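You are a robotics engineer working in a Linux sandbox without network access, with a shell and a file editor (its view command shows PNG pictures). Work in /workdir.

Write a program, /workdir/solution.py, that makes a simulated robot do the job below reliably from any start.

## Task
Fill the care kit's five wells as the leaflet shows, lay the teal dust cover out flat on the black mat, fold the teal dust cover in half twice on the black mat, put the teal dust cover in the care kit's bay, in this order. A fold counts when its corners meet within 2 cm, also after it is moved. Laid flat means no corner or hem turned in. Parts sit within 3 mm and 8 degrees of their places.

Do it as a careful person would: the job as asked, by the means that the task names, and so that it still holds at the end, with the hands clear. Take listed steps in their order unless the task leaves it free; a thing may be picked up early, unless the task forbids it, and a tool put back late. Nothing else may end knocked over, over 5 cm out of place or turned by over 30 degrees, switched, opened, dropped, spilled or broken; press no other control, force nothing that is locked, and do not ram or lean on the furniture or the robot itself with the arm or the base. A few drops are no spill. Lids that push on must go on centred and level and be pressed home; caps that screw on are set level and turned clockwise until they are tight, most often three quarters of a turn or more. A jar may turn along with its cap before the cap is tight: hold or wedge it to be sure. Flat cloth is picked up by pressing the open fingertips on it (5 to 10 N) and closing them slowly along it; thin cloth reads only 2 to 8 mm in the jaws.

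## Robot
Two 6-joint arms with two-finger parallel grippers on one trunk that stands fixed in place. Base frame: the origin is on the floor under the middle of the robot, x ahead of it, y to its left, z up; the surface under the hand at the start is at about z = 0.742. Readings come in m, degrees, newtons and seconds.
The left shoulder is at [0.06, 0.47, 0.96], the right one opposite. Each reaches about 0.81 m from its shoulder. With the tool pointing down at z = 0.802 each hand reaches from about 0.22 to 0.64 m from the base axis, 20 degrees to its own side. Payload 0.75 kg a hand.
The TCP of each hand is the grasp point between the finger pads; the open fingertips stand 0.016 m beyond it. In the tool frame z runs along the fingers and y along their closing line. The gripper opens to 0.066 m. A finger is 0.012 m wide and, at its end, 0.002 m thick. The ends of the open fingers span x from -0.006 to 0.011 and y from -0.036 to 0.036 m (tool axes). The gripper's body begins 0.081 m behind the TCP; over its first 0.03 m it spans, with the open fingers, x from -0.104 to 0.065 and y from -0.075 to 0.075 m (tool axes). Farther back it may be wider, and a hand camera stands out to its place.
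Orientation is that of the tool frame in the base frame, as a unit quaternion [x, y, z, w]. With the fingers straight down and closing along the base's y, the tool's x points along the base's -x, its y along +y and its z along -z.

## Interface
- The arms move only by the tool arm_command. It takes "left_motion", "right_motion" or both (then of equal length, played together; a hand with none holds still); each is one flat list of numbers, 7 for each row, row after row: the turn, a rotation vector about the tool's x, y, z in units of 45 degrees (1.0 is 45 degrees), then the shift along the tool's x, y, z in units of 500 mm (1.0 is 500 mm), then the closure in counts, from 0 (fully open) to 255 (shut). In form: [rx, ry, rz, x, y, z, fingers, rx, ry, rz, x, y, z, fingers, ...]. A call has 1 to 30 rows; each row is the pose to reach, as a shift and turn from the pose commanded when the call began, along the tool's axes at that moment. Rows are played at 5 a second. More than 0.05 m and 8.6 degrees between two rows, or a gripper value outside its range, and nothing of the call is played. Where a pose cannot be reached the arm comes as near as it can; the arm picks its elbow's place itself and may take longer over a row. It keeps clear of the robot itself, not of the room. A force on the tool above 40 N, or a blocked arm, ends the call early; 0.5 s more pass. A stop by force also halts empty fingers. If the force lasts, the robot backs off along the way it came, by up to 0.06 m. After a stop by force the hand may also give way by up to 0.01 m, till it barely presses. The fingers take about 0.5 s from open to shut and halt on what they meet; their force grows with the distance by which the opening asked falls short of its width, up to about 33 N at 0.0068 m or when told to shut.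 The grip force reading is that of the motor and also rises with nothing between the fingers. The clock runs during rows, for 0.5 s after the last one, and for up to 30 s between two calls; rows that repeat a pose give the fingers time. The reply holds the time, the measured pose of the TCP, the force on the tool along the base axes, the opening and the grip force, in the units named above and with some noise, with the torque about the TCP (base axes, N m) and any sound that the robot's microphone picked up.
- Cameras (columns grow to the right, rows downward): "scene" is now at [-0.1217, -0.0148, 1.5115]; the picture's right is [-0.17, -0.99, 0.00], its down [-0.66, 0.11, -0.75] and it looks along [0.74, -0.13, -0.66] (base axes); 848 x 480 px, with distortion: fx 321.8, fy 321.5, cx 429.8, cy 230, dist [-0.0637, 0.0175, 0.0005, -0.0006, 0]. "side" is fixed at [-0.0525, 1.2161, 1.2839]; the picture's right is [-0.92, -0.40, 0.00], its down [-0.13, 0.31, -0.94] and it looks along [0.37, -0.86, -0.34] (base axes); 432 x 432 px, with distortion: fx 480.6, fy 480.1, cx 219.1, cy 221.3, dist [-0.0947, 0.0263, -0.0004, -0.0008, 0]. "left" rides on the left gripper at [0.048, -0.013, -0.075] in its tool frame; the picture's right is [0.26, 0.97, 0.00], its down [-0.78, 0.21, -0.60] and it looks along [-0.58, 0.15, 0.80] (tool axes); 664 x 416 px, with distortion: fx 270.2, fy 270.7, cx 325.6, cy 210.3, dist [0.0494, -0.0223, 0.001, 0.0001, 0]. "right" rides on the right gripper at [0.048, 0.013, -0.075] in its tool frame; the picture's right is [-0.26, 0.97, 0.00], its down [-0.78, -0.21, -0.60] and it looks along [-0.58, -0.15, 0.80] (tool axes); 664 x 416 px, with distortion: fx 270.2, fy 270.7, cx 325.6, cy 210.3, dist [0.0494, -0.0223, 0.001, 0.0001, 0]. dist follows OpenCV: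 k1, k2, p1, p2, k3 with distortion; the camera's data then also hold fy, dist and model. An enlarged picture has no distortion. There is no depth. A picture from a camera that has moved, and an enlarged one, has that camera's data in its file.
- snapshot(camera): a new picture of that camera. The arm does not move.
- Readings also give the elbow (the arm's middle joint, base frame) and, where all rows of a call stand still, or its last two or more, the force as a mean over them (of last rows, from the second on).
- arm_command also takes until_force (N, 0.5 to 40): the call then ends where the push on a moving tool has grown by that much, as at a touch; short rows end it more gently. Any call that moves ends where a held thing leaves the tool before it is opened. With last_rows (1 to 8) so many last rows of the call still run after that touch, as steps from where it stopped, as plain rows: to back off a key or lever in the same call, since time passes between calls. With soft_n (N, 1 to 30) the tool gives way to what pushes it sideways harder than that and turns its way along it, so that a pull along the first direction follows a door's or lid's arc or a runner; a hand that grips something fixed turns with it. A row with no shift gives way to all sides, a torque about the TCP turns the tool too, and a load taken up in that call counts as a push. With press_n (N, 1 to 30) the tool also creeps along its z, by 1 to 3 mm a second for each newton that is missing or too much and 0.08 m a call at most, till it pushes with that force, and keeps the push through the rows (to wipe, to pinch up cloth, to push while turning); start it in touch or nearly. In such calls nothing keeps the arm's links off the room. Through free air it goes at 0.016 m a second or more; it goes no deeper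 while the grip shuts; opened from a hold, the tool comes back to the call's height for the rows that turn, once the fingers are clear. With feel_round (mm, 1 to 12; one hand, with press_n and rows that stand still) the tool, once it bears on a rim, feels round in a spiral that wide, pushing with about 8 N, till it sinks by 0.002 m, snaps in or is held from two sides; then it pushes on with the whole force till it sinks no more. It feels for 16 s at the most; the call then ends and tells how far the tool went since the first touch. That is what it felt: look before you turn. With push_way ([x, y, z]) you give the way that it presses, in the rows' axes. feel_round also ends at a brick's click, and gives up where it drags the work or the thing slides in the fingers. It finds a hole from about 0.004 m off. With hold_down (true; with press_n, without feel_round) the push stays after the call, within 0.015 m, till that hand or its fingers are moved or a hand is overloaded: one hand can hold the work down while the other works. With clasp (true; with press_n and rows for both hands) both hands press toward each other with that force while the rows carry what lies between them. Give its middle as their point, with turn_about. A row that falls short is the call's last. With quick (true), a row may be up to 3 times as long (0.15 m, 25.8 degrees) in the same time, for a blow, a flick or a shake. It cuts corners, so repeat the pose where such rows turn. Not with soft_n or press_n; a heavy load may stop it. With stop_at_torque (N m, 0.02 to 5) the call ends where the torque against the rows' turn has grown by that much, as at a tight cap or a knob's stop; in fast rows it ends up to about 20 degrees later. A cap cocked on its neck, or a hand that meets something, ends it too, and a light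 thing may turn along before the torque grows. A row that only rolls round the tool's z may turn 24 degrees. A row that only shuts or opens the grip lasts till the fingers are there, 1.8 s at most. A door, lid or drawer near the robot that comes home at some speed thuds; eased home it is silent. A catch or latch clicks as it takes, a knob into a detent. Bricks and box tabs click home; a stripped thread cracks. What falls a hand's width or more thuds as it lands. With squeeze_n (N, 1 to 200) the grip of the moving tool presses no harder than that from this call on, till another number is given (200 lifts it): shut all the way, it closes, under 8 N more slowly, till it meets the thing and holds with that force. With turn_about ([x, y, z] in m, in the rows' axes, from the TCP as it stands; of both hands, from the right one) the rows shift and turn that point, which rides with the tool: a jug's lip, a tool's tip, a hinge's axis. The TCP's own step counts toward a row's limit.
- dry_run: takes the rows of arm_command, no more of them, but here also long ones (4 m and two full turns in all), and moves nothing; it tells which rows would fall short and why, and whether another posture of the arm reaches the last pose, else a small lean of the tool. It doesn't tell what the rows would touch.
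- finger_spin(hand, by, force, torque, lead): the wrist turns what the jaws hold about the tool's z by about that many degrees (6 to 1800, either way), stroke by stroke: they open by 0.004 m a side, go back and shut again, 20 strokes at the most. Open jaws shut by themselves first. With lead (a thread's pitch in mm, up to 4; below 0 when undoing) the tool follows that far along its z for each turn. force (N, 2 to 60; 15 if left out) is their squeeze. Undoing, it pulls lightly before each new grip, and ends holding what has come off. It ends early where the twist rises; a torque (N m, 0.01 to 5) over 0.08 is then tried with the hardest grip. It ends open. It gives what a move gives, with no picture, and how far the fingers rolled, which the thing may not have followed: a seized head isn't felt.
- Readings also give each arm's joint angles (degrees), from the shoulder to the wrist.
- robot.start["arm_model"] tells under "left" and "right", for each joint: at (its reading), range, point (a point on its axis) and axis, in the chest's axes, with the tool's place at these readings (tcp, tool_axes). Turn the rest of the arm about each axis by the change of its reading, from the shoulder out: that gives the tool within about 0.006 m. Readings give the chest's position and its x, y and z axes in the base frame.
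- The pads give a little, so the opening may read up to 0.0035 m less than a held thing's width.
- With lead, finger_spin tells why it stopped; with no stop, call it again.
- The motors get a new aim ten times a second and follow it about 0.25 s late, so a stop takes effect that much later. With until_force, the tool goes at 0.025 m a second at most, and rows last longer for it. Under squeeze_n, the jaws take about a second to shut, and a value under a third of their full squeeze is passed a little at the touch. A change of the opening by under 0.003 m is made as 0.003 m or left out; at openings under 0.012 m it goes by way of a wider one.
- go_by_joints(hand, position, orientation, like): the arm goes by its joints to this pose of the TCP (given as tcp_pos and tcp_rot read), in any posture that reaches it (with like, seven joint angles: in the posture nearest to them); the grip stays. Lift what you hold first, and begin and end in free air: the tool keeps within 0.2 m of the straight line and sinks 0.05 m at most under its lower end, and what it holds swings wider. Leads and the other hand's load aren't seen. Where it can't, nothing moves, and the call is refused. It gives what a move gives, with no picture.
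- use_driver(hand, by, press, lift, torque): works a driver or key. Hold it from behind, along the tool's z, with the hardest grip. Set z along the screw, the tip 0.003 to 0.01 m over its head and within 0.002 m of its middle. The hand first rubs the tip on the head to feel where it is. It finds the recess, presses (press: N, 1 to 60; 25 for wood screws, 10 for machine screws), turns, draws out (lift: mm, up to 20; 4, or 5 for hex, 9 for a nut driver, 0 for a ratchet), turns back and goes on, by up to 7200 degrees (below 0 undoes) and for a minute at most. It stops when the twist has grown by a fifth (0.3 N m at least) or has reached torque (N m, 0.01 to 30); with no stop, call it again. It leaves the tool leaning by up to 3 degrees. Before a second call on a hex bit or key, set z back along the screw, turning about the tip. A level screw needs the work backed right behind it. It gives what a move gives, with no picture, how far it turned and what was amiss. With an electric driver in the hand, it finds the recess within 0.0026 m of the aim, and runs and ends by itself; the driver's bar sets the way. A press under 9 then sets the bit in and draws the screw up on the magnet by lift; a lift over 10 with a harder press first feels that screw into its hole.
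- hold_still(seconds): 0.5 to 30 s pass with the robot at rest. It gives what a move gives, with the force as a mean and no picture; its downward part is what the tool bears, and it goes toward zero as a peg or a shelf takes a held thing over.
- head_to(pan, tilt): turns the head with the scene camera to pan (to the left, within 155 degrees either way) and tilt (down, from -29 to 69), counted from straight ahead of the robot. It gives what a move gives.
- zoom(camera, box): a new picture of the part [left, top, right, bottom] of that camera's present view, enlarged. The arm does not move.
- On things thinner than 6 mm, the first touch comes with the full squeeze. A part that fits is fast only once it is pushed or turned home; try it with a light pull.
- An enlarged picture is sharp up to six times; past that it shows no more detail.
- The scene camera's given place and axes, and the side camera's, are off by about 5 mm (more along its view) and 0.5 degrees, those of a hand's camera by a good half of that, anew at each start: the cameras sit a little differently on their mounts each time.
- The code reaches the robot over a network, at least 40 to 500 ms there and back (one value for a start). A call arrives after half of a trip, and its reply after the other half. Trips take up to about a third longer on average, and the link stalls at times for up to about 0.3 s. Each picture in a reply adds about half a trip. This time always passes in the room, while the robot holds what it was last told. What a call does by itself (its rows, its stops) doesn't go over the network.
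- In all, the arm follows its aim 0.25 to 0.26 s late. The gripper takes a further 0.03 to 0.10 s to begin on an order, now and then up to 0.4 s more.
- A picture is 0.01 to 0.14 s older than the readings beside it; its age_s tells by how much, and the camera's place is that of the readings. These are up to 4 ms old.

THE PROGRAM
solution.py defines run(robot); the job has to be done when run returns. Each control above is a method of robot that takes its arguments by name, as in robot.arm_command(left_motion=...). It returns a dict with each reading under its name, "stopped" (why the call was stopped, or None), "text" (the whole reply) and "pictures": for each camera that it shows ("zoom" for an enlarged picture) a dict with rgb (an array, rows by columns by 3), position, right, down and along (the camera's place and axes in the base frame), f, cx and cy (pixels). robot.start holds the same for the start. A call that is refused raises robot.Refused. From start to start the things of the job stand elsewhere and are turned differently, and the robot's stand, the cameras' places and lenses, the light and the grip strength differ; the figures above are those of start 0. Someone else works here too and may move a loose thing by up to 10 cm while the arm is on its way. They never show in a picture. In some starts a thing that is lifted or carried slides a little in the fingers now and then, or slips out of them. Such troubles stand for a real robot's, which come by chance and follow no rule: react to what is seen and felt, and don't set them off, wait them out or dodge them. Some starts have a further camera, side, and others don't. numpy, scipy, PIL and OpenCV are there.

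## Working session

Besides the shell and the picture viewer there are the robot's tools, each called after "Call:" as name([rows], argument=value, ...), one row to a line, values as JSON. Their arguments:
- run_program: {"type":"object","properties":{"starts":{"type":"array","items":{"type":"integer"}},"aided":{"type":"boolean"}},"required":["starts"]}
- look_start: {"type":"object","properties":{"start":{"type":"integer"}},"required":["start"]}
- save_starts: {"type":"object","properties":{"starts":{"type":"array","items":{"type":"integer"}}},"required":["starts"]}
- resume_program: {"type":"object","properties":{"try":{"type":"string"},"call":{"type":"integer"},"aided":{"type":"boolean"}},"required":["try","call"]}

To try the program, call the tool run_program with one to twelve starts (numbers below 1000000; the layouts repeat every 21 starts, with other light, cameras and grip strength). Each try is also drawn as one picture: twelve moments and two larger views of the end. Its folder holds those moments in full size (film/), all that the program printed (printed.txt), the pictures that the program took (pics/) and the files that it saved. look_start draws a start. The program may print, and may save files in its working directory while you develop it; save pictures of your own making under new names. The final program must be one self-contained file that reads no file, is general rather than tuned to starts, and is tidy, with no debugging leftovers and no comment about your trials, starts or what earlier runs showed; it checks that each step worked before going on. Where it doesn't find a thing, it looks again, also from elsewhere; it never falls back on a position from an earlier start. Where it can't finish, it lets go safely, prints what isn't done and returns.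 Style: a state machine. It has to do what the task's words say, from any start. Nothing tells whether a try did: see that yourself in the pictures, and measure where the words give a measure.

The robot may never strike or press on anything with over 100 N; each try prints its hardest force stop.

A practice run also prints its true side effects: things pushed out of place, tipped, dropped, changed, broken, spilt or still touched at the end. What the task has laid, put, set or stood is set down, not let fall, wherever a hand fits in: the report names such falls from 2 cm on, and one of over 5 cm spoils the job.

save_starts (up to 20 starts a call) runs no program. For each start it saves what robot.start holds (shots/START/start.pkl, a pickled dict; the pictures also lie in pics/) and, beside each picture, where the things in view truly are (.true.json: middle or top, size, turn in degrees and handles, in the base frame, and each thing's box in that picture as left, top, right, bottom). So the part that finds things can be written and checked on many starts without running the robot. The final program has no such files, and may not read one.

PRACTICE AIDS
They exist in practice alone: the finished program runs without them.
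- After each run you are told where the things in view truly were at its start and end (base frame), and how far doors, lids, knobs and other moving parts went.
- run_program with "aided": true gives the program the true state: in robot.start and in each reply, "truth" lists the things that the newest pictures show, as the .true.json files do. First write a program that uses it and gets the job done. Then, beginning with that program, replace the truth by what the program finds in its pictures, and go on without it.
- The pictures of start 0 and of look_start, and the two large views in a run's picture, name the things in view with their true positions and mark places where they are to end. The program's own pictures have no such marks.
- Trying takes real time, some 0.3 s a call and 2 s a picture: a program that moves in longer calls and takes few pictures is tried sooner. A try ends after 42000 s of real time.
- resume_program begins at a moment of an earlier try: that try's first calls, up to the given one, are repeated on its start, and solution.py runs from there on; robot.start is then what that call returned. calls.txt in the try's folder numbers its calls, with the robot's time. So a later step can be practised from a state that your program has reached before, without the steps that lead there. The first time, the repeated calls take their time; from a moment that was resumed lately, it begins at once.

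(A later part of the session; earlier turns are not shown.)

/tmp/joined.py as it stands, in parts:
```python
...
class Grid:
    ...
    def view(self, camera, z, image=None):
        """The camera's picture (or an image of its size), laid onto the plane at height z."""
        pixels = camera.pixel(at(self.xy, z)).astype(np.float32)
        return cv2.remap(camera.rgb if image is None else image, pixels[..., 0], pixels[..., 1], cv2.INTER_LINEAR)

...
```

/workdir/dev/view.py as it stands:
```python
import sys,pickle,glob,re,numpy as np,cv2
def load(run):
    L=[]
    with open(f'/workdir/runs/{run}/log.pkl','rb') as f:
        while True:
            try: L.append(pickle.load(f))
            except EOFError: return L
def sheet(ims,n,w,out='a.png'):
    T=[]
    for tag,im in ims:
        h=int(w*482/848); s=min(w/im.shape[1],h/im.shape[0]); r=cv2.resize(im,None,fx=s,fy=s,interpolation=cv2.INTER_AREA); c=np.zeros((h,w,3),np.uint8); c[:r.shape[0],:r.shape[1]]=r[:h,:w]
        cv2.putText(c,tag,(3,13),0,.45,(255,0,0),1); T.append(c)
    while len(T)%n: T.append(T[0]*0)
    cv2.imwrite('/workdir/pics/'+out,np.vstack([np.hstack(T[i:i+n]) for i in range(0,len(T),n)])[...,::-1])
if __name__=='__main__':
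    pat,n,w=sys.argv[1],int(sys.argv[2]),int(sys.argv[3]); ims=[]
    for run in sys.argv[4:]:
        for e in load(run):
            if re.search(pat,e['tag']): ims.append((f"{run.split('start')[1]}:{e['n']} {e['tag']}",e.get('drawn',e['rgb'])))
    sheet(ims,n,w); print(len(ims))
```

```bash
cd /workdir/dev; cat p8b_spread.py; cat p7_stroke.py
```

```text
    # ------------------------------------------------------------ spreading the cloth

    def see_cloth(self, tag):
        for grow in ((0.04, 0.08), (0.2, 0.45)):
            camera = self.rig.enlarge(at(self.mat.place((MAT_HALF + grow) * [[-1, -1], [1, -1], [1, 1], [-1, 1]]), MAT_Z))
            self.cloth = find_cloth(camera)
            hook("see", self, camera, tag)
            if self.cloth is not None and (self.holder or not self.cloth.cut_off):
                break
        if self.cloth is None:
            raise Trouble("the dust cover is not in sight")
        return self.cloth

    def lies_flat(self, cloth, slack):
        """True if the silhouette is the whole rectangle, on the mat and with corners no blunter than the slack."""
        if cloth.area < 0.985 * CLOTH.prod():
            return False
        corners, tips = cloth.hem_corners(), cloth.corners()
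        sides = length(corners - np.roll(corners, -1, 0)) - np.tile(CLOTH, 2)
        blunt = ((corners - tips) * unit(corners - cloth.centre)).sum(1)
        print("flat?", round(cloth.area / CLOTH.prod(), 3), sides.round(3), blunt.round(3), abs(self.mat.local(tips)).max(0).round(3))
        return sides.min() > -0.025 and blunt.max() < slack and (abs(self.mat.local(tips)) < MAT_HALF).all()

    def inspect(self):
        self.holder = None
        self.park()
        cloth = self.see_cloth("inspect")
        if self.lies_flat(cloth, 0.0115 if self.ironed else 0.022):
            return "fold_once" if self.ironed else "smooth"
        self.ironed = False
        self.rounds += 1
        hems = cloth.long_hems()
        print("hems", [round(hem[0], 2) for hem in hems])
        for doubt, *tips in hems:
            pinches = doubt < min(1.5, hems[0][0] + 0.12) and self.lays < 5 and self.plan_pair(cloth, tips)
            if pinches:
                self.lays += 1
                if not self.take(pinches):
                    return "inspect"
                self.span = HEM_SPAN
                return "lay_out"
        self.lays = 0
        return "pick_up"

    def plan_pair(self, cloth, tips):
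        """Pinches for the left and the right hand at these two tips, or None."""
        pinches = {}
        for name, tip, other in zip(HANDS, tips, tips[::-1]):
            pinches[name] = plan_tip_pinch(self.rig[name], cloth, tip, self.blocks, other.point)
        if None in pinches.values():
            return None
        gap = between_hands(*(plan.pose() for plan in pinches.values()))
        return pinches if gap > 0.02 else None

    def take(self, pinches, tries=1):
        """Pinches the cloth; unless every hand gets hold of it, they all put it down again."""
        if len(pinch(self.rig, pinches, self.blocks, tries)) == len(pinches):
            self.missed = []
            return True
        print("a pinch missed the dust cover")
        self.missed += [plan.point for plan in pinches.values()]
        self.put_down(pinches)
        return False

    def put_down(self, names):
        rig = self.rig
        held = [name for name in names if holds(rig[name])]
        if held:
            rig.move({name: [leaned(rig[name], at(rig[name].tip, MAT_Z + 0.012), rig[name].pose[1], 0.585)] for name in held}, 0.1)
        let_go(rig, dict.fromkeys(names, np.zeros(2)))

    def pick_up(self):
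        """Takes the tip that looks most like a corner."""
        cloth, options = self.cloth, []
        for tip, name in itertools.product(cloth.tips, HANDS):
            plan = plan_tip_pinch(self.rig[name], cloth, tip, self.blocks)
            if plan:
                missed = sum(length(point - plan.point) < 0.03 for point in self.missed)
                options.append((max(tip.angle, 100) / 20 + 10 * tip.clutter + 0.3 * plan.cost + missed, name, plan))
        if not options:
            raise Trouble("no hand can pinch the dust cover where it lies")
        _, name, plan = min(options, key=lambda option: option[0])
        if not self.take({name: plan}):
            return "inspect"
        self.holder = name
        return "trail"

    def trail(self):
        """Lets the cloth hang from one hand and trails it over the mat: what hung lowest is a corner."""
        rig, name = self.rig, self.holder
        arm, side, middle = rig[name], SIDE[name], self.mat.centre
        spot, direction = np.array([middle[0] - 0.1, np.clip(-0.11 * side, middle[1] - 0.17, middle[1] + 0.17)]), way(72 * side)
        azimuth, tip = azimuth_of(arm.pose[1]), arm.tip
        place = arm.shoulder[:2] + way(arm.bearing(tip)) * np.clip(length(tip[:2] - arm.shoulder[:2]), 0.36, 0.66)
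        carry(rig, {name: [upright(arm, at((tip[:2] + place) / 2, max(tip[2], 0.88)), azimuth), upright(arm, at(place, 1.03), azimuth),
                           upright(arm, at((place + spot) / 2, 1.16), azimuth), upright(arm, at(spot, 1.27), arm.bearing(spot))]}, 0.18)
        rig.wait(1.0)
        carry(rig, {name: [upright(arm, at(spot + direction * out, z), arm.bearing(spot))
                           for out, z in ((0.1, 1.2), (0.22, 1.09), (0.33, 0.99), (0.44, 0.95))]})
        self.direction = direction
        return "take_tail"

    def tail_of(self, cloth):
        tip = min(cloth.tips, key=lambda tip: tip.point @ self.direction)
        outermost = cloth.points[np.argmin(cloth.points @ self.direction)]
        return tip if (tip.point - outermost) @ self.direction < 0.015 else cloth.tip_at(outermost)

    def take_tail(self):
        """The other hand takes the end that trailed last; if it cannot, that end is to be picked up afresh."""
        rig, other = self.rig, OTHER[self.holder]
        for _ in range(3):
            cloth = self.see_cloth("tail")
            tail = self.tail_of(cloth)
            print("tail", tail, "reach", length(at(tail.point, MAT_Z) - rig[self.holder].tip))
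            plan = plan_tip_pinch(rig[other], cloth, tail, self.blocks, rig[self.holder].tip)
            if plan is None or between_hands(plan.pose(), rig[self.holder].pose) < 0.03:
                break
            if pinch(rig, {other: plan}, self.blocks):
                self.span = DIAGONAL_SPAN
                return "lay_out"
            let_go(rig, {other: -self.direction})
            self.park([other])
        self.heap(tail.point + 0.28 * self.direction)
        return "inspect"

    def heap(self, place):
        """Sets what the holding hand has down on the mat."""
        name, self.holder = self.holder, None
        arm = self.rig[name]
        place = self.mat.place(np.clip(self.mat.local(place), [0.1, 0.17] - MAT_HALF, MAT_HALF - [0.1, 0.13]))
        carry(self.rig, {name: [upright(arm, at(place, MAT_Z + 0.04), azimuth_of(arm.pose[1]))]}, 0.16)
        let_go(self.rig, {name: np.zeros(2)}, 0.04)

    def carry_pair(self, steps, speed=0.13):
        """Both hands, pointing toward each other, through steps of (x, y, z, distance between them, dip)."""
        carry(self.rig, {name: [pointing_in(self.rig[name], [x, y + SIDE[name] * apart / 2, z], dip, -90)
                                for x, y, z, apart, dip in steps] for name in HANDS}, speed)

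    def lay_out(self):
        """Draws the cloth taut between the hands, lets it down before the table, and trails it over the edge onto the mat.

        Held by a long hem, it lands flat; held by opposite corners, it lands with a long hem on top.
        """
        rig, (x, y) = self.rig, self.mat.centre + [np.interp(self.mat.centre[1], [-0.18, -0.1], [-0.012, 0]), self.span / 2 - 0.206]
        left, right = (rig[name].tip for name in HANDS)
        middle, apart = (left + right) / 2, min(length(left - right), self.span - 0.01)
        self.carry_pair([(middle[0] / 2 + 0.19, (middle[1] + y) / 2, 0.99, apart, 75), (x - 0.13, y, 1.1, apart, 65),
                         (x - 0.21, y, 1.1, apart, 62)])
        while apart < self.span:
            apart = min(apart + 0.02, self.span)
            self.carry_pair([(x - 0.21, y, 1.1, apart, 62)], 0.05)
            reached = length(rig["left"].tip - rig["right"].tip)
            print("   stretch", round(apart, 3), round(reached, 4), rig["left"].force, rig["right"].force)
            if reached < apart - 0.006:
                apart = reached - 0.005
                break
        self.carry_pair([(x - 0.275, y, 1.08, apart, 62), (x - 0.275, y, 1.01, apart, 62)])
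        hook("hung", self)
        short = 0.0 if self.span == HEM_SPAN else 0.04
        self.carry_pair([(x + ahead - short * share, y, z, apart, dip) for ahead, z, dip, share in (
            (-0.18, 0.95, 60, 0.15), (-0.08, 0.865, 60, 0.4), (0.02, 0.8, 60, 0.7), (0.07, 0.77, 58, 0.9),
            (0.097, 0.757, 58, 1), (0.106, 0.752, 58, 1))], 0.11)
        hook("laid", self)
        draw_out(rig, HANDS)
        return "inspect"

    def smooth(self):
        """Strokes out the four corners, which curl where they were pinched."""
        corners, self.ironed = self.cloth.hem_corners(), True
        for pair in (corners[1:3], corners[[0, 3]]):
            iron(self.rig, {name: plan_stroke(self.rig, name, corner, unit(np.sign(corner - self.cloth.centre) * [1.2, 1.0]),
                                              0.052, 1, self.blocks) for name, corner in zip(HANDS, pair)}, self.blocks)
        return "inspect"



class Stroke:
    """One finger pins the layers down, by bite inside a corner, while the other sweeps along the way out to its tip."""

    def __init__(self, arm, corner, out, bite, layers, steepest, still, tilt):
        self.arm, self.corner, self.out, self.bite = arm, corner, out, bite
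        self.steepest, self.still, self.tilt = math.radians(steepest), still, tilt
        self.pin, self.pile = corner - bite * out, min(LAYER * layers, 0.007)
        self.azimuth, self.widest = heading(out) + 90 * still, min(bite + 0.011, 0.062)

    def pose(self, opening, sweeping=0.0, rise=0.0):
        """The pose at this opening, with the sweeping finger so high above the mat, or as near to that as it comes."""
        bank = float(np.clip(math.atan2(self.pile - sweeping, max(opening, 0.004)), -self.steepest, self.steepest))
        height = self.pile - opening * math.sin(bank) / 2 + 0.002 * abs(math.sin(bank))
        height += 0.005 * abs(math.sin(math.radians(self.tilt))) + rise
        return tip_pose(at(self.pin + self.out * opening * math.cos(bank) / 2, MAT_Z + height),
                        attitude(self.azimuth, self.tilt, self.still * math.degrees(bank)))


def plan_stroke(rig, name, corner, out, bite, layers, blocks, onward=None):
    """The best stroke for this hand at the corner; onward gives the poses that it must then be able to go through."""
    arm, options, bank = rig[name], [], min(6 * layers, 24)
    for off, share, still, tilt in itertools.product(range(-32, 33, 8), (1, 0.75, 0.5), (1, -1), range(-48, 49, 4)):
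        stroke = Stroke(arm, corner, way(heading(out) + off), bite, layers, share * bank, still, tilt)
        swing = wrap(stroke.azimuth - arm.bearing(corner))
        if abs(swing) < 165 and arm.stretch(*stroke.pose(0.0)) < 0.588:
            poses = [stroke.pose(opening) for opening in (stroke.widest, 0.015, 0.0)]
            stretch = max(arm.stretch(*pose) for pose in poses)
            cost = (off / 14) ** 2 + 4 * (1 - share) + (tilt / 25) ** 2 + (swing / 80) ** 2 + 80 * max(stretch - 0.57, 0)
            options += [(cost, stroke, poses)] * bool(stretch < 0.588)
    for bend, (_, stroke, poses) in itertools.product((0.5, 0.3), sorted(options, key=lambda option: option[0])):
        if any(hand_gap(pose, opening, blocks) < 0.004 or least_gap([DECK], pose[0] + BODY_POINTS @ pose[1].T) < 0.02
               for pose, opening in zip(poses, (stroke.widest, 0.015, 0.0))):
            continue
        postures = [arm.posture(*pose) for pose in poses]
        if all(q is not None and abs(q[5]) < 2.88 and q[4] > bend and forearm_gap(arm, q, blocks) > 0.01 for q in postures):
            try:
                if onward is not None:
                    rig.trace({name: onward(stroke)}, 0.2, 60, {name: postures[-1]})
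                return stroke
            except Trouble:
                continue
    raise Trouble(f"the {name} hand cannot work at the corner at {np.round(corner, 3)}")


def play_strokes(rig, strokes, keys):
    """Takes the hands through keys of (rows to get there, share of the widest opening, the sweeping finger's
    height over the pinning one or None for on the mat, height of both, force)."""
    tracks, shares = {}, []
    for name, stroke in strokes.items():
        arm, postures = rig[name], [rig[name].q]
        marks = np.array([(share, 0.0 if over is None else stroke.pile + over, *rest) for _, share, over, *rest in keys])
        steps = np.vstack([np.linspace(a, b, key[0] + 1)[1:] for a, b, key in zip(marks, marks[1:], keys[1:])])
        for share, sweeping, rise, _ in steps:
            q = arm.solve(*stroke.pose(share * stroke.widest, sweeping, rise), postures[-1])
            postures.append(postures[-1] if q is None else q)
        tracks[name], shares = rig.aims(name, postures), steps[:, 0]
        for row, q, (share, _, _, force) in zip(tracks[name], postures[1:], steps):
            pos, _, points, ways = arm.chain(q)
            row[:6] -= force * Arm.jacobian(pos, points, ways)[2] / STIFFNESS
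            row[6] = counts(share * stroke.widest)
    done = 0
    while done < len(shares) and not rig.send({name: track[done:] for name, track in tracks.items()}):
        reached = np.mean([rig[name].opening / stroke.widest for name, stroke in strokes.items()])
        done = max(done + 3, int(np.argmin(abs(shares - reached))))


def iron(rig, strokes, blocks):
    """Pins the cloth with shut fingers and opens them, so that one strokes the corner out flat."""
    travel(rig, {name: stroke.pose(0.0, stroke.pile, 0.04) for name, stroke in strokes.items()}, blocks, 0.0, 0.8)
    play_strokes(rig, strokes, [(0, 0, 0, 0.04, 0), (5, 0, 0, 0, 0), (1, 0, 0, 0, PRESS)])
    play_strokes(rig, strokes, [(0, 0, 0, 0, PRESS), (3, 0.3, 0.003, 0, PRESS), (7, 1, 0.003, 0, PRESS)])
    rig.move({name: [stroke.pose(stroke.widest, stroke.pile, 0.045)] for name, stroke in strokes.items()}, 0.08)
    hook("stroke", rig, strokes, "ironed")
```

```bash
cd /workdir/dev; sed -n 1,75p p8a_items.py; python3 view.py 'stackmat' 4 400 121_start{0,1,3,4,5,6,8,9,10,13,15}
```

```text
# ---------------------------------------------------------------- the job

STRIP_TURN = 12.0  # the strip lies so far off the y axis that both hands reach its middle
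CREASE_AT, PACKET_FROM = np.array([0.48, 0.1]), np.array([0.275, -0.025])
INSET, CREASE_INSET, HEM_INSET, HEM_TILT, BARING = 0.026, 0.015, 0.0045, 34, 0.0068
HEM_PRESS, HEM_LEAD = 8.0, 0.0026
HEM_OPENING, SPINE_OPENING, FOUR_LAYERS, BAY_LEAN = 0.046, 0.046, 0.0026, 20
STAGGER, DRAW_INSET, DRAW_APART, DRAW_OPENING = -0.001, 0.055, 0.11, 0.03
BEFORE_TABLE = 0.222
# Laying down cloth that hangs: the share of the way, and the hands' height as a share of its length.
DRAPE = (0.0, 0.82), (0.16, 0.72), (0.37, 0.54), (0.6, 0.33), (0.8, 0.14), (0.92, 0.065), (1.0, 0.045)
# Trailing the packet into the bay: places to the left of the bay's middle, and the hand's heights there.
INTO_BAY = (-0.096, -0.092, -0.08, -0.04, 0.17, 0.3), (0.016, 0.04, 0.056, 0.075, 0.075, 0.035)
SPINE_IN_BAY, TRAIL = np.array([-0.01, -0.096]), 0.18


class Job:
    def __init__(self, robot):
        self.rig = Rig(robot)
        self.mat = None
        self.blocks = []
        self.holder = None
        self.lays = self.rounds = 0
        self.span = None
        self.cloth = None
        self.missed = []
        self.kit, self.leaflet, self.heap_block = None, [], []
        self.places, self.packed, self.tries = {}, set(), collections.Counter()
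        self.number = self.move = self.load = self.direction = None
        self.far = self.tail = self.spine = None
        self.ironed = False

    def rest_pose(self, name):
        arm = self.rig[name]
        bearing = SIDE[name] * 30
        return at(arm.shoulder[:2] + 0.28 * way(bearing), 1.06), attitude(bearing)

    def survey(self):
        rig = self.rig
        for name in HANDS:
            rig.jump(name, rig[name].posture(*self.rest_pose(name)))
        for pan, tilt in ((0, 48), (-15, 44), (15, 44), (0, 56)):
            rig.turn_head(pan, tilt)
            mat = find_mat(rig.look("scene"))
            if mat is None:
                continue
            camera = rig.enlarge(at(mat.outline(0.04), MAT_Z))
            fitted = fit_head(camera, mat)
            if fitted is not None:
                true, self.mat = fitted
                rig.head_turn, rig.head_shift = camera.axes.T @ true.axes, (true.pos - camera.pos) @ camera.axes
                rig.head = rig.head.placed(true.axes, true.pos)
                return "calibrate"
        raise Trouble("the black mat is not in sight")

    def calibrate(self):
        rig = self.rig
        for name in HANDS:
            arm, cameras = rig[name], []
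            for attempt in range(3):
                for q, _ in lookouts(arm, self.mat, 10 if attempt == 0 else 6, attempt):
                    rig.jump(name, q)
                    cameras.append(rig.look(name))
                misfit = fit_arm(arm, self.mat, cameras)
                if misfit < 0.5:
                    break
            else:
                raise Trouble(f"the {name} arm could not be calibrated")
            print(f"{name} arm calibrated to {misfit:.2f} px")
            rig.jump(name, arm.posture(*self.rest_pose(name)))
        return "next_item"

    def resting(self, names):
        """The rest poses of those of these hands that are elsewhere."""
16
```

View /workdir/pics/a.png

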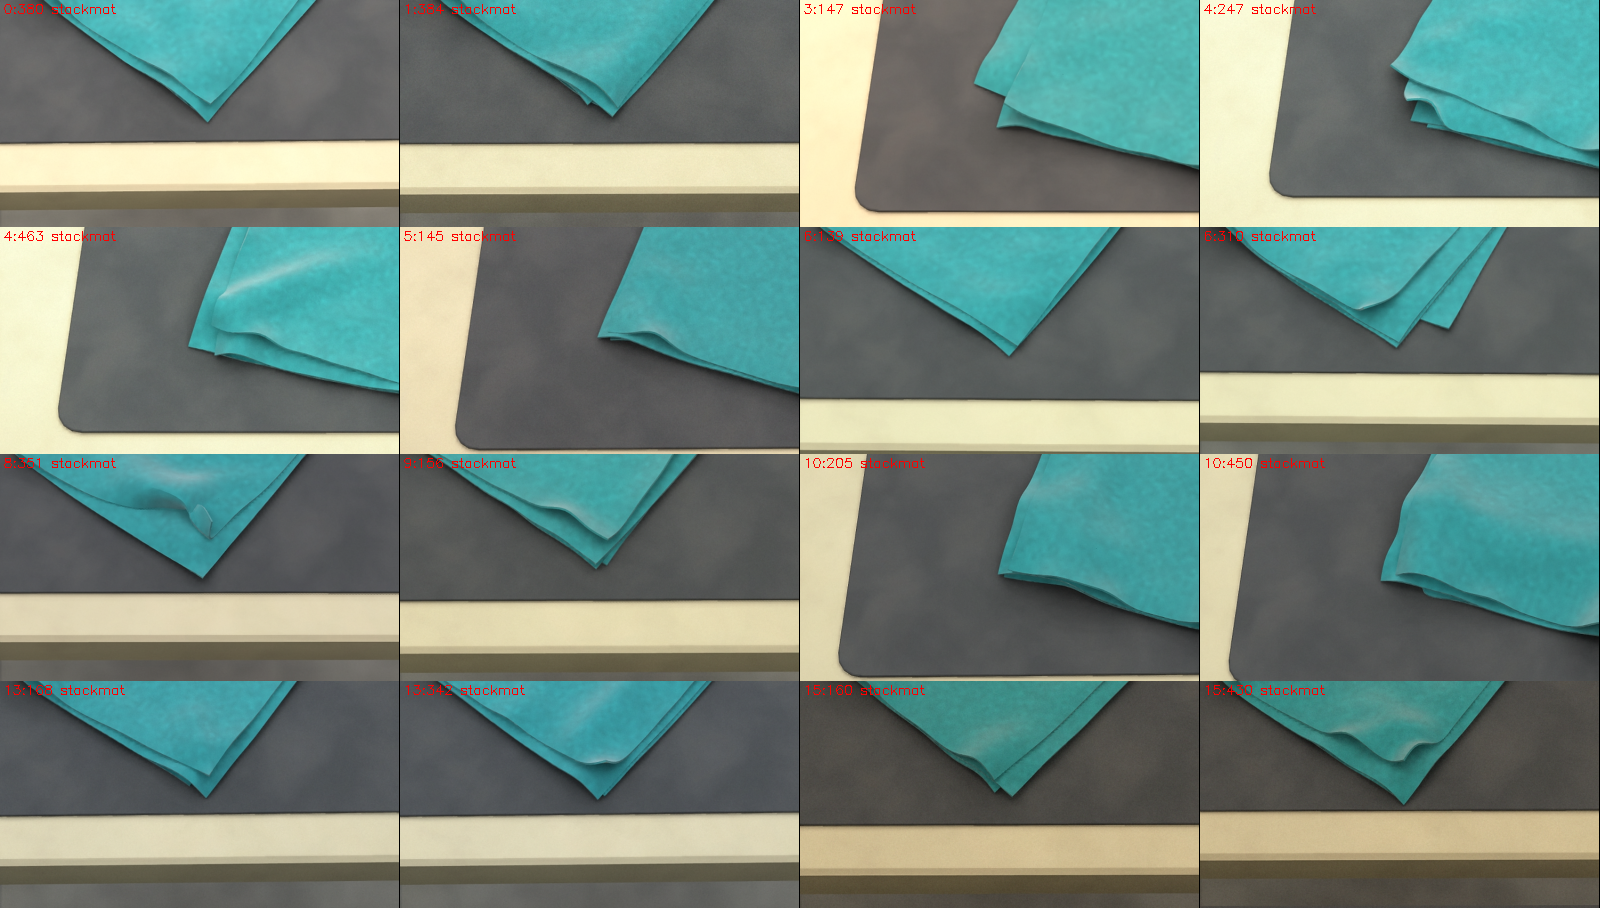

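```bash
cd /workdir/dev; cat view.py; cat > t6.py <<'EOF'
import sys,pickle,numpy as np,cv2,re
import view
tiles=[]
for run in sys.argv[1:]:
    L=view.load(run)
    for i,e in enumerate(L):
        if e['tag']=='ridge':
            j=max(k for k in range(i) if L[k]['tag']=='inspect'); im=L[j]['rgb']
            im=cv2.resize(im,(530,int(530*im.shape[0]/im.shape[1]))); t=np.zeros((330,530,3),np.uint8); t[:min(330,len(im))]=im[:330]
            cv2.putText(t,run,(4,14),0,.5,(255,0,0),1); tiles.append(t)
while len(tiles)%3: tiles.append(tiles[0]*0)
cv2.imwrite('/workdir/pics/a.png',np.vstack([np.hstack(tiles[i:i+3]) for i in range(0,len(tiles),3)])[...,::-1])
EOF
python3 t6.py 121_start{3,4,6,8,10,9}
```

```text
import sys,pickle,glob,re,numpy as np,cv2
def load(run):
    L=[]
    with open(f'/workdir/runs/{run}/log.pkl','rb') as f:
        while True:
            try: L.append(pickle.load(f))
            except EOFError: return L
def sheet(ims,n,w,out='a.png'):
    T=[]
    for tag,im in ims:
        h=int(w*482/848); s=min(w/im.shape[1],h/im.shape[0]); r=cv2.resize(im,None,fx=s,fy=s,interpolation=cv2.INTER_AREA); c=np.zeros((h,w,3),np.uint8); c[:r.shape[0],:r.shape[1]]=r[:h,:w]
        cv2.putText(c,tag,(3,13),0,.45,(255,0,0),1); T.append(c)
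    while len(T)%n: T.append(T[0]*0)
    cv2.imwrite('/workdir/pics/'+out,np.vstack([np.hstack(T[i:i+n]) for i in range(0,len(T),n)])[...,::-1])
if __name__=='__main__':
    pat,n,w=sys.argv[1],int(sys.argv[2]),int(sys.argv[3]); ims=[]
    for run in sys.argv[4:]:
        for e in load(run):
            if re.search(pat,e['tag']): ims.append((f"{run.split('start')[1]}:{e['n']} {e['tag']}",e.get('drawn',e['rgb'])))
    sheet(ims,n,w); print(len(ims))
```

View /workdir/pics/a.png

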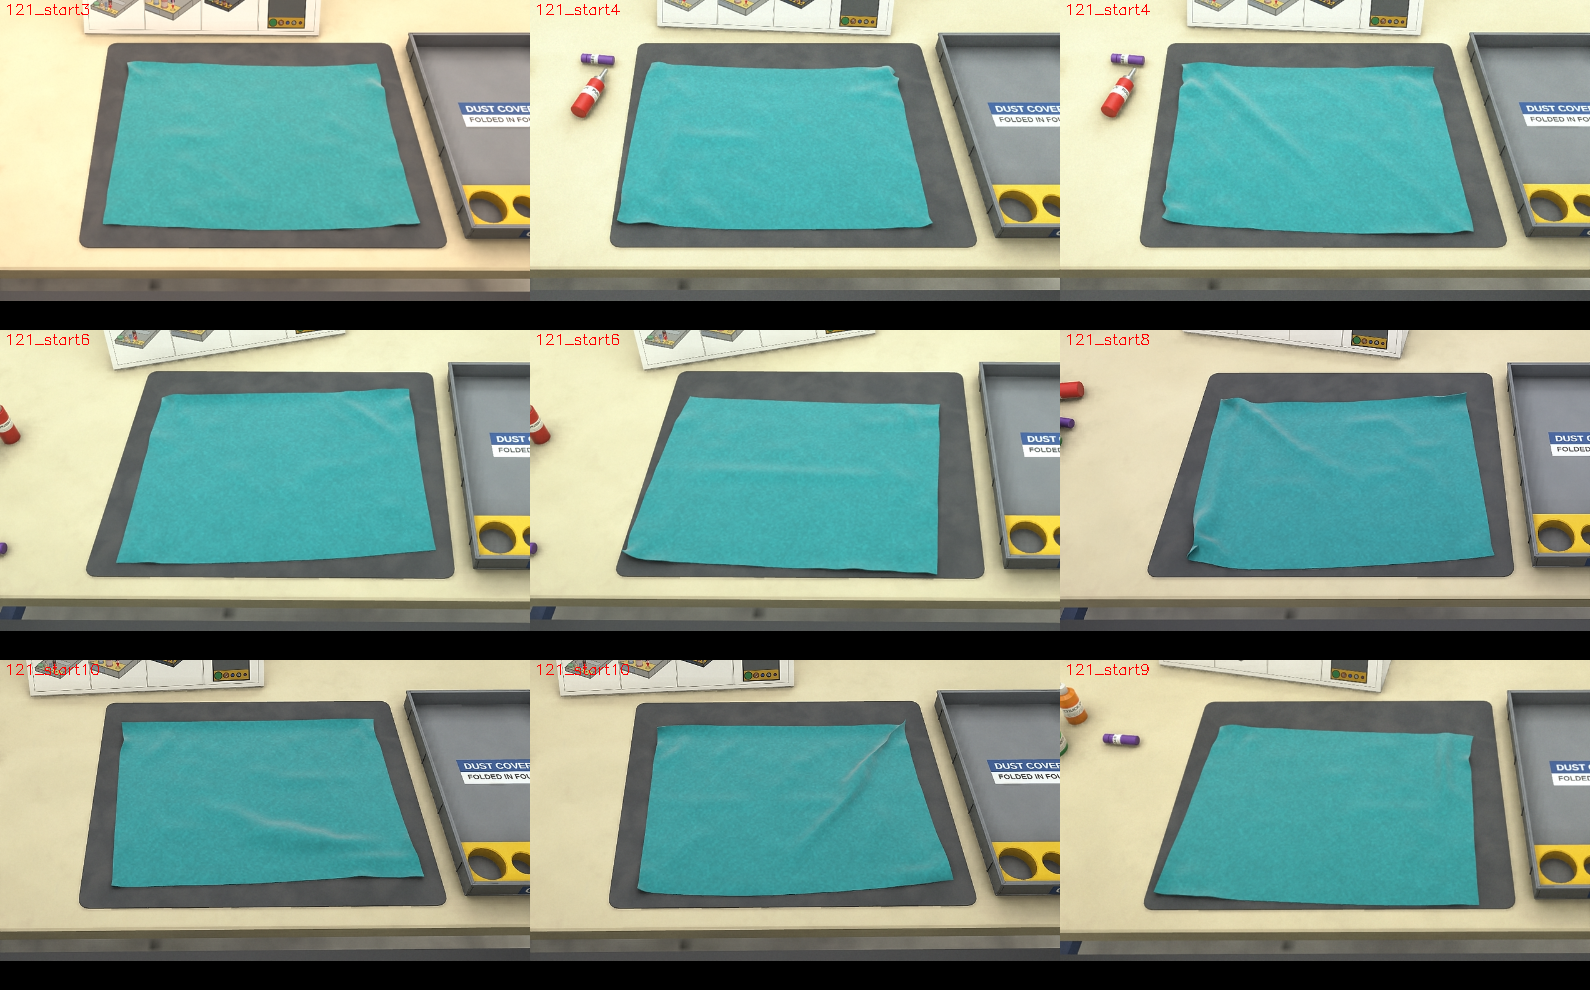

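```bash
cd /workdir/dev; cat p7_pinch.py; cat mock52.py
```

```text
# ---------------------------------------------------------------- handling the cloth

STIFFNESS = np.array([340.0, 340.0, 340.0, 100.0, 100.0, 100.0])  # N m a radian, for each joint
PRESS = 7.0
LAYER = 0.002
DECK = Block((0.0, 0.0), 0.895, half=(0.157, 0.8))  # the robot's own


class Slip(Trouble):
    """What a hand held has left it."""


class Pinch:
    """Where and how a hand pinches cloth.

    layers counts the cloth under the finger on the tool's -y and +y side; still is the side (-1 or 1) whose
    finger stays put while the other sweeps, or 0 if both move.
    """

    def __init__(self, point, azimuth, tilt, opening, layers, still=0, cost=0.0):
        self.point, self.azimuth, self.tilt, self.opening = np.array(point[:2], float), azimuth, tilt, opening
        self.layers, self.still, self.cost = layers, still, cost

    def pose(self, rise=0.0, opening=None):
        """The tool's pose once the jaws have closed to this opening."""
        opening = max(self.opening if opening is None else opening, 2 * LAYER * max(*self.layers, 1))
        low, high = (max(LAYER * count - 0.001, 0.0006) for count in self.layers)
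        bank = float(np.clip((high - low) / opening, -0.12, 0.12))
        centre = self.point + self.still * way(self.azimuth + 90) * (self.opening - opening) / 2
        level = (low + high) / 2 + self.still * (high - low - bank * opening) / 2
        level += 0.005 * abs(math.sin(math.radians(self.tilt)))
        return tip_pose(at(centre, MAT_Z + level + rise), attitude(self.azimuth, self.tilt, math.degrees(bank)))

    def shut(self):
        """Where the fingers meet."""
        return self.point + self.still * way(self.azimuth + 90) * self.opening / 2


def azimuth_of(axes):
    return heading(axes[:, 1]) - 90


def upright(arm, tip, azimuth):
    """The pose with the fingers' ends at tip, as upright as the reach and as near the azimuth as the wrist allows."""
    bearing = arm.bearing(tip)
    return leaned(arm, np.asarray(tip, float), attitude(bearing + np.clip(wrap(azimuth - bearing), -120, 120)))


def pinch_options(arm, point, jaw_way, opening, layers, still, blocks, cost=0.0):
    """The ways, best first, in which the arm can pinch with jaws that close along jaw_way."""
    options = []
    for flip in (1, -1):
        azimuth = jaw_way - 90 * flip
        swing = wrap(azimuth - arm.bearing(point))
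        for tilt in (-40, -34, -28, -20, -10, 0, 10, 20, 28, 34, 40) if abs(swing) < 165 else ():
            plan = Pinch(point, azimuth, tilt, opening, layers[::flip], still * flip)
            stretch = [arm.stretch(*plan.pose(0.0, width)) for width in (opening, 0.0)]
            plan.cost = cost + (tilt / 25) ** 2 + (swing / 80) ** 2 + max(0, max(stretch) - 0.57) * 80
            if min(stretch) > 0.24 and max(stretch) < 0.588:
                options.append(plan)
    for plan in sorted(options, key=lambda plan: plan.cost):
        if hand_gap(plan.pose(), opening, blocks) > 0.005:
            q = arm.posture(*plan.pose())
            if q is not None and abs(q[5]) < 2.88 and q[4] > 0.3 and forearm_gap(arm, q, blocks) > 0.01:
                yield plan


def plan_pinch(arm, outline, spot, jaw_way, blocks, weight, facing):
    """The best way for this arm to pinch the cloth at the spot, with jaws closing about along jaw_way; or None.

    If facing is a point, the hand's azimuth has to be toward it.
    """
    plans = []
    for off in sorted(range(-60, 61, 10), key=abs):
        cost = weight * (off / 20) ** 2
        if all(cost < plan.cost for plan in plans):
            point, opening = outline.bite(spot, jaw_way + off, 0.056)
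            layers = (outline.inside(point + np.outer([-1, 1], way(jaw_way + off)) * opening / 2) > 0).astype(int)
            options = pinch_options(arm, point, jaw_way + off, opening, layers, layers[1] - layers[0], blocks, cost)
            plans += itertools.islice((plan for plan in options
                                       if facing is None or way(plan.azimuth) @ unit(facing[:2] - spot) > -0.1), 1)
    return min(plans, key=lambda plan: plan.cost, default=None)


def plan_tip_pinch(arm, outline, tip, blocks, facing=None):
    """A pinch astride a pointed tip, or across the edge of a blunt one."""
    pointed = tip.angle < 118
    spot = tip.point + tip.inward * (0.022 if tip.angle < 85 else 0.016)
    return plan_pinch(arm, outline, spot, heading(tip.inward) + 90 * pointed, blocks, 1.0 if pointed else 0.3, facing)


def holds(arm):
    return arm.grip > 250 and arm.opening > 0.0003


def pressing(arm, q, force, opening):
    """The row that holds the fingertips at this posture and presses them down; it leads the joints past their friction."""
    pos, _, points, ways = arm.chain(q)
    levers, (sag, trail) = Arm.jacobian(pos, points, ways)[2], arm.play(q)
    return np.r_[q - sag - force * levers / STIFFNESS - trail * np.clip(levers / 0.15, -1, 1) * np.clip(force, 0, 1), counts(opening)]


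def pinch(rig, plans, blocks, tries=1):
    """Presses the open fingertips down, closes them slowly and lifts a little; returns the hands that hold cloth."""
    travel(rig, {name: plan.pose(0.035) for name, plan in plans.items()}, blocks,
           {name: plan.opening for name, plan in plans.items()})
    empty = dict(plans)
    for left in reversed(range(tries)):
        touch_down(rig, empty)
        gather(rig, empty)
        lift_pinch(rig, empty)
        empty = {name: plan for name, plan in empty.items() if not holds(rig[name])}
        if not empty or not left:
            break
        hook("note", "pinch again", list(empty))
        for name, plan in empty.items():
            plan.opening = min(plan.opening + 0.005, 0.064)
            rig.jaws([name], plan.opening)
    return [name for name in plans if name not in empty]


def touch_down(rig, plans, force=PRESS):
    """Lowers the open fingertips onto the cloth and presses them down."""
    hook("hover", rig, plans)
    postures = rig.trace({name: [plan.pose()] for name, plan in plans.items()}, 0.035, 36)
    rig.send({name: rig.aims(name, postures[name]) + [pressing(rig[name], postures[name][-1], force, plan.opening)]
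              for name, plan in plans.items()})
    hook("down", rig, plans)


def draw_back(rig, plans, shifts):
    """Moves the pressing fingertips, and the top layer with them, by these shifts."""
    starts = {name: rig[name].tip[:2] for name in shifts}
    for _ in range(4):
        tracks = {}
        for name, shift in shifts.items():
            arm, plan = rig[name], plans[name]
            left = length(shift) - (arm.tip[:2] - starts[name]) @ unit(shift)
            for _ in range(3 if left > 0.001 else 0):
                plan.point = plan.point + unit(shift) * left / 3
                tracks.setdefault(name, []).append(pressing(arm, arm.nearest(*plan.pose(), arm.q), 0.6 * PRESS, plan.opening))
        if not tracks:
            return
        rig.send(tracks)


def gather(rig, plans, force=PRESS):
    """Closes the pressing fingertips slowly."""
    tracks = {name: [] for name in plans}
    for name, plan in plans.items():
        q = rig[name].q
        for share in np.linspace(1, 0, 17)[1:]:
            q = rig[name].nearest(*plan.pose(0.0, share * plan.opening), q)
            tracks[name].append(pressing(rig[name], q, force * (0.4 + 0.5 * share), share * plan.opening))
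    done = 0
    for least in range(1, 16, 2):
        if rig.send({name: track[done:] for name, track in tracks.items()}):
            break
        done = max(least, min(int(np.interp(-rig[name].opening, [-plan.opening, 0], [-1, 15])) for name, plan in plans.items()))
    hook("shut", rig, plans)


def lift_pinch(rig, plans, rise=0.035):
    rig.jaws(plans, 0.0)
    for _ in range(3):
        if rig.move({name: [plan.pose(rise, 0.0)] for name, plan in plans.items()}, speed=0.05, opening=0.0):
            break
    hook("lift", rig, plans)


def carry_along(rig, postures, holders=None):
    """Moves hands, of which these or all hold something, and goes on after a stop as long as they still hold it."""
    for _ in range(4):
        arrived = rig.follow(postures)
        if not all(holds(rig[name]) for name in holders or postures):
            raise Slip("the load slipped out of the fingers")
        if arrived:
            return
        done = int(np.argmin(sum(length(np.array(track) - rig[name].q) for name, track in postures.items())))
        postures = {name: [rig[name].q] + track[min(done + 1, len(track) - 1):] for name, track in postures.items()}
    raise Trouble(f"the hand keeps being stopped: {rig.stopped}")


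def carry(rig, paths, speed=0.13):
    carry_along(rig, rig.trace(paths, speed, 36))


def held_path(rig, pinches, steps):
    """Poses that carry what these pinches hold, taut and as one piece, through steps of (place, rise, turn)."""
    middle, paths = np.mean([plan.point for plan in pinches.values()], 0), {}
    for name, plan in pinches.items():
        arm, (pos, axes), paths[name] = rig[name], plan.pose(0.0, 0.0), []
        offset = plan.point - middle + 0.0013 * unit(plan.point - middle)
        for place, rise, turn in steps:
            tip = at(place, (pos + axes @ TIP)[2] + rise) + rot(UP * math.radians(turn)) @ at(offset, 0.0)
            swing = wrap(plan.azimuth - arm.bearing(plan.point)) + turn + arm.bearing(plan.point) - arm.bearing(tip)
            twist = np.clip(swing, -155, 155) - swing
            paths[name].append(leaned(arm, tip, rot(UP * math.radians(turn + twist)) @ axes, 0.585))
    return paths


def let_go(rig, aways, opening=0.03):
    """Opens the jaws, each toward the given direction while its other finger stays put, and lifts them clear."""
    starts = {}
    for name, away in aways.items():
        axes = rig[name].pose[1]
        shift = axes[:, 1] * float(np.clip(3 * (at(away, 0.0) @ axes[:, 1]), -1, 1)) * opening / 2
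        starts[name] = rig[name].tip + at(shift, max(shift[2], 0.0) + 0.001), axes
    rig.move({name: [leaned(rig[name], tip, axes, 0.588)] for name, (tip, axes) in starts.items()}, 0.02, opening=opening)
    rig.move({name: [leaned(rig[name], tip + at(aways[name] * out, up), axes, 0.588) for out, up in ((0.004, 0.025), (0.01, 0.06))]
              for name, (tip, axes) in starts.items()}, speed=0.08, opening=opening)


def flat_axes(side, direction, dip, roll=0.0):
    """Tool axes for a flat grip from the left or the right: one finger above the other, pointing down by dip."""
    return attitude(side * direction, 90 - dip) @ rot([0, 0, -side * math.radians(90 + roll)])


def draw_out(rig, names, opening=0.018):
    """Opens leaning jaws above their lower fingers, and draws them back from the cloth."""
    paths = {}
    for name in names:
        tip, axes = rig[name].tip, rig[name].pose[1]
        tip = tip + axes[:, 1] * np.clip(3 * axes[2, 1], -1, 1) * opening / 2
        paths[name] = [leaned(rig[name], tip - back * axes[:, 2], axes, 0.588) for back in (0.0, 0.07)]
    rig.move({name: path[:1] for name, path in paths.items()}, 0.02, opening=opening)
    rig.move({name: path[1:] for name, path in paths.items()}, 0.06)


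def pointing_in(arm, tip, dip, roll):
    """The pose at tip in which the fingers point across to the other side, as far as the reach allows."""
    for direction in range(-90, -44, 2):
        axes = flat_axes(SIDE[arm.name], direction, dip, roll)
        if arm.stretch(*tip_pose(tip, axes)) < 0.58:
            break
    return leaned(arm, np.asarray(tip), axes, 0.582)
from mock47 import *
exec(sys.argv[2],G)
import builtins
G['finger_lead']=lambda *a:np.array([.0026]); G['hem_band']=lambda cam,near,out:(near,.008); B=itertools.cycle([0,.008,.008]); Job.see_bare=lambda s,*a:dict.fromkeys(HANDS,next(B)); G['FOUR_LAYERS']=0
G['hook']=lambda *a: a[:2] in(('note','handover'),('note','swerve')) and builtins.print('  ',a[1:])
for n in eval(sys.argv[1]):
    m,job,c=real(n); print('=====',n,c,job.mat.centre); x,y=job.mat.centre
    job.cloth=find_cloth(top_camera(rect(x-.165,x+.135,y-.215,y+.225),c)); state='fold_once'
    def see(tag):
        s=SIDE[job.far]
        if tag=='strip': t=G['CREASE_AT']*[1,s]; e=way(180+s*G['STRIP_TURN']); n=normal_of(e)*.22; e=e*.148
        else: t=G['PACKET_FROM']+[abs(way(job.spine_way()))@[.22,.075],.04*way(job.spine_way())[1]]; e=way(job.spine_way()+180)*.215; n=way(job.spine_way()+90)*.075; print('  packet on mat',abs(job.mat.local(np.array([t+n,t-n,t-n+e,t+n+e]))).max(0)-MAT_HALF)
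        return find_cloth(top_camera(np.array([t+n,t-n,t-n+e,t+n+e]),c))
    job.see_cloth=see
    while state:
        try:
            k0=len(m.trace); s0=state; state=getattr(job,state)(); print('  ',s0,report(m,job,k0)); len(sys.argv)>3 and s0==sys.argv[3] and print([round(1e3*between_hands(*[job.rig[h].true_chain(r[h])[:2] for h in HANDS],0.)) for r in m.trace[k0::2]],[round(r['right'][4],2) for r in m.trace[k0::4]]); s0=='fold_twice' and print('   leans',[(job.rig[h].pose[1][:2,2]@np.c_[way(job.spine_way()),way(job.spine_way()+90)]*57).round() for h in HANDS])
        except Trouble as e: print('  ',s0,'TROUBLE',e); break
        except Exception: traceback.print_exc(limit=-4); break
```

```bash
cd /workdir/dev; python3 view.py '^close' 4 420 121_start{0,1,3,4,5,6,9,10,13,15}; cp ../pics/a.png ../pics/b.png; python3 view.py '^bay' 4 420 121_start{0,1,3,4,5,6,9,10,13,15}
```

```text
15
15
```

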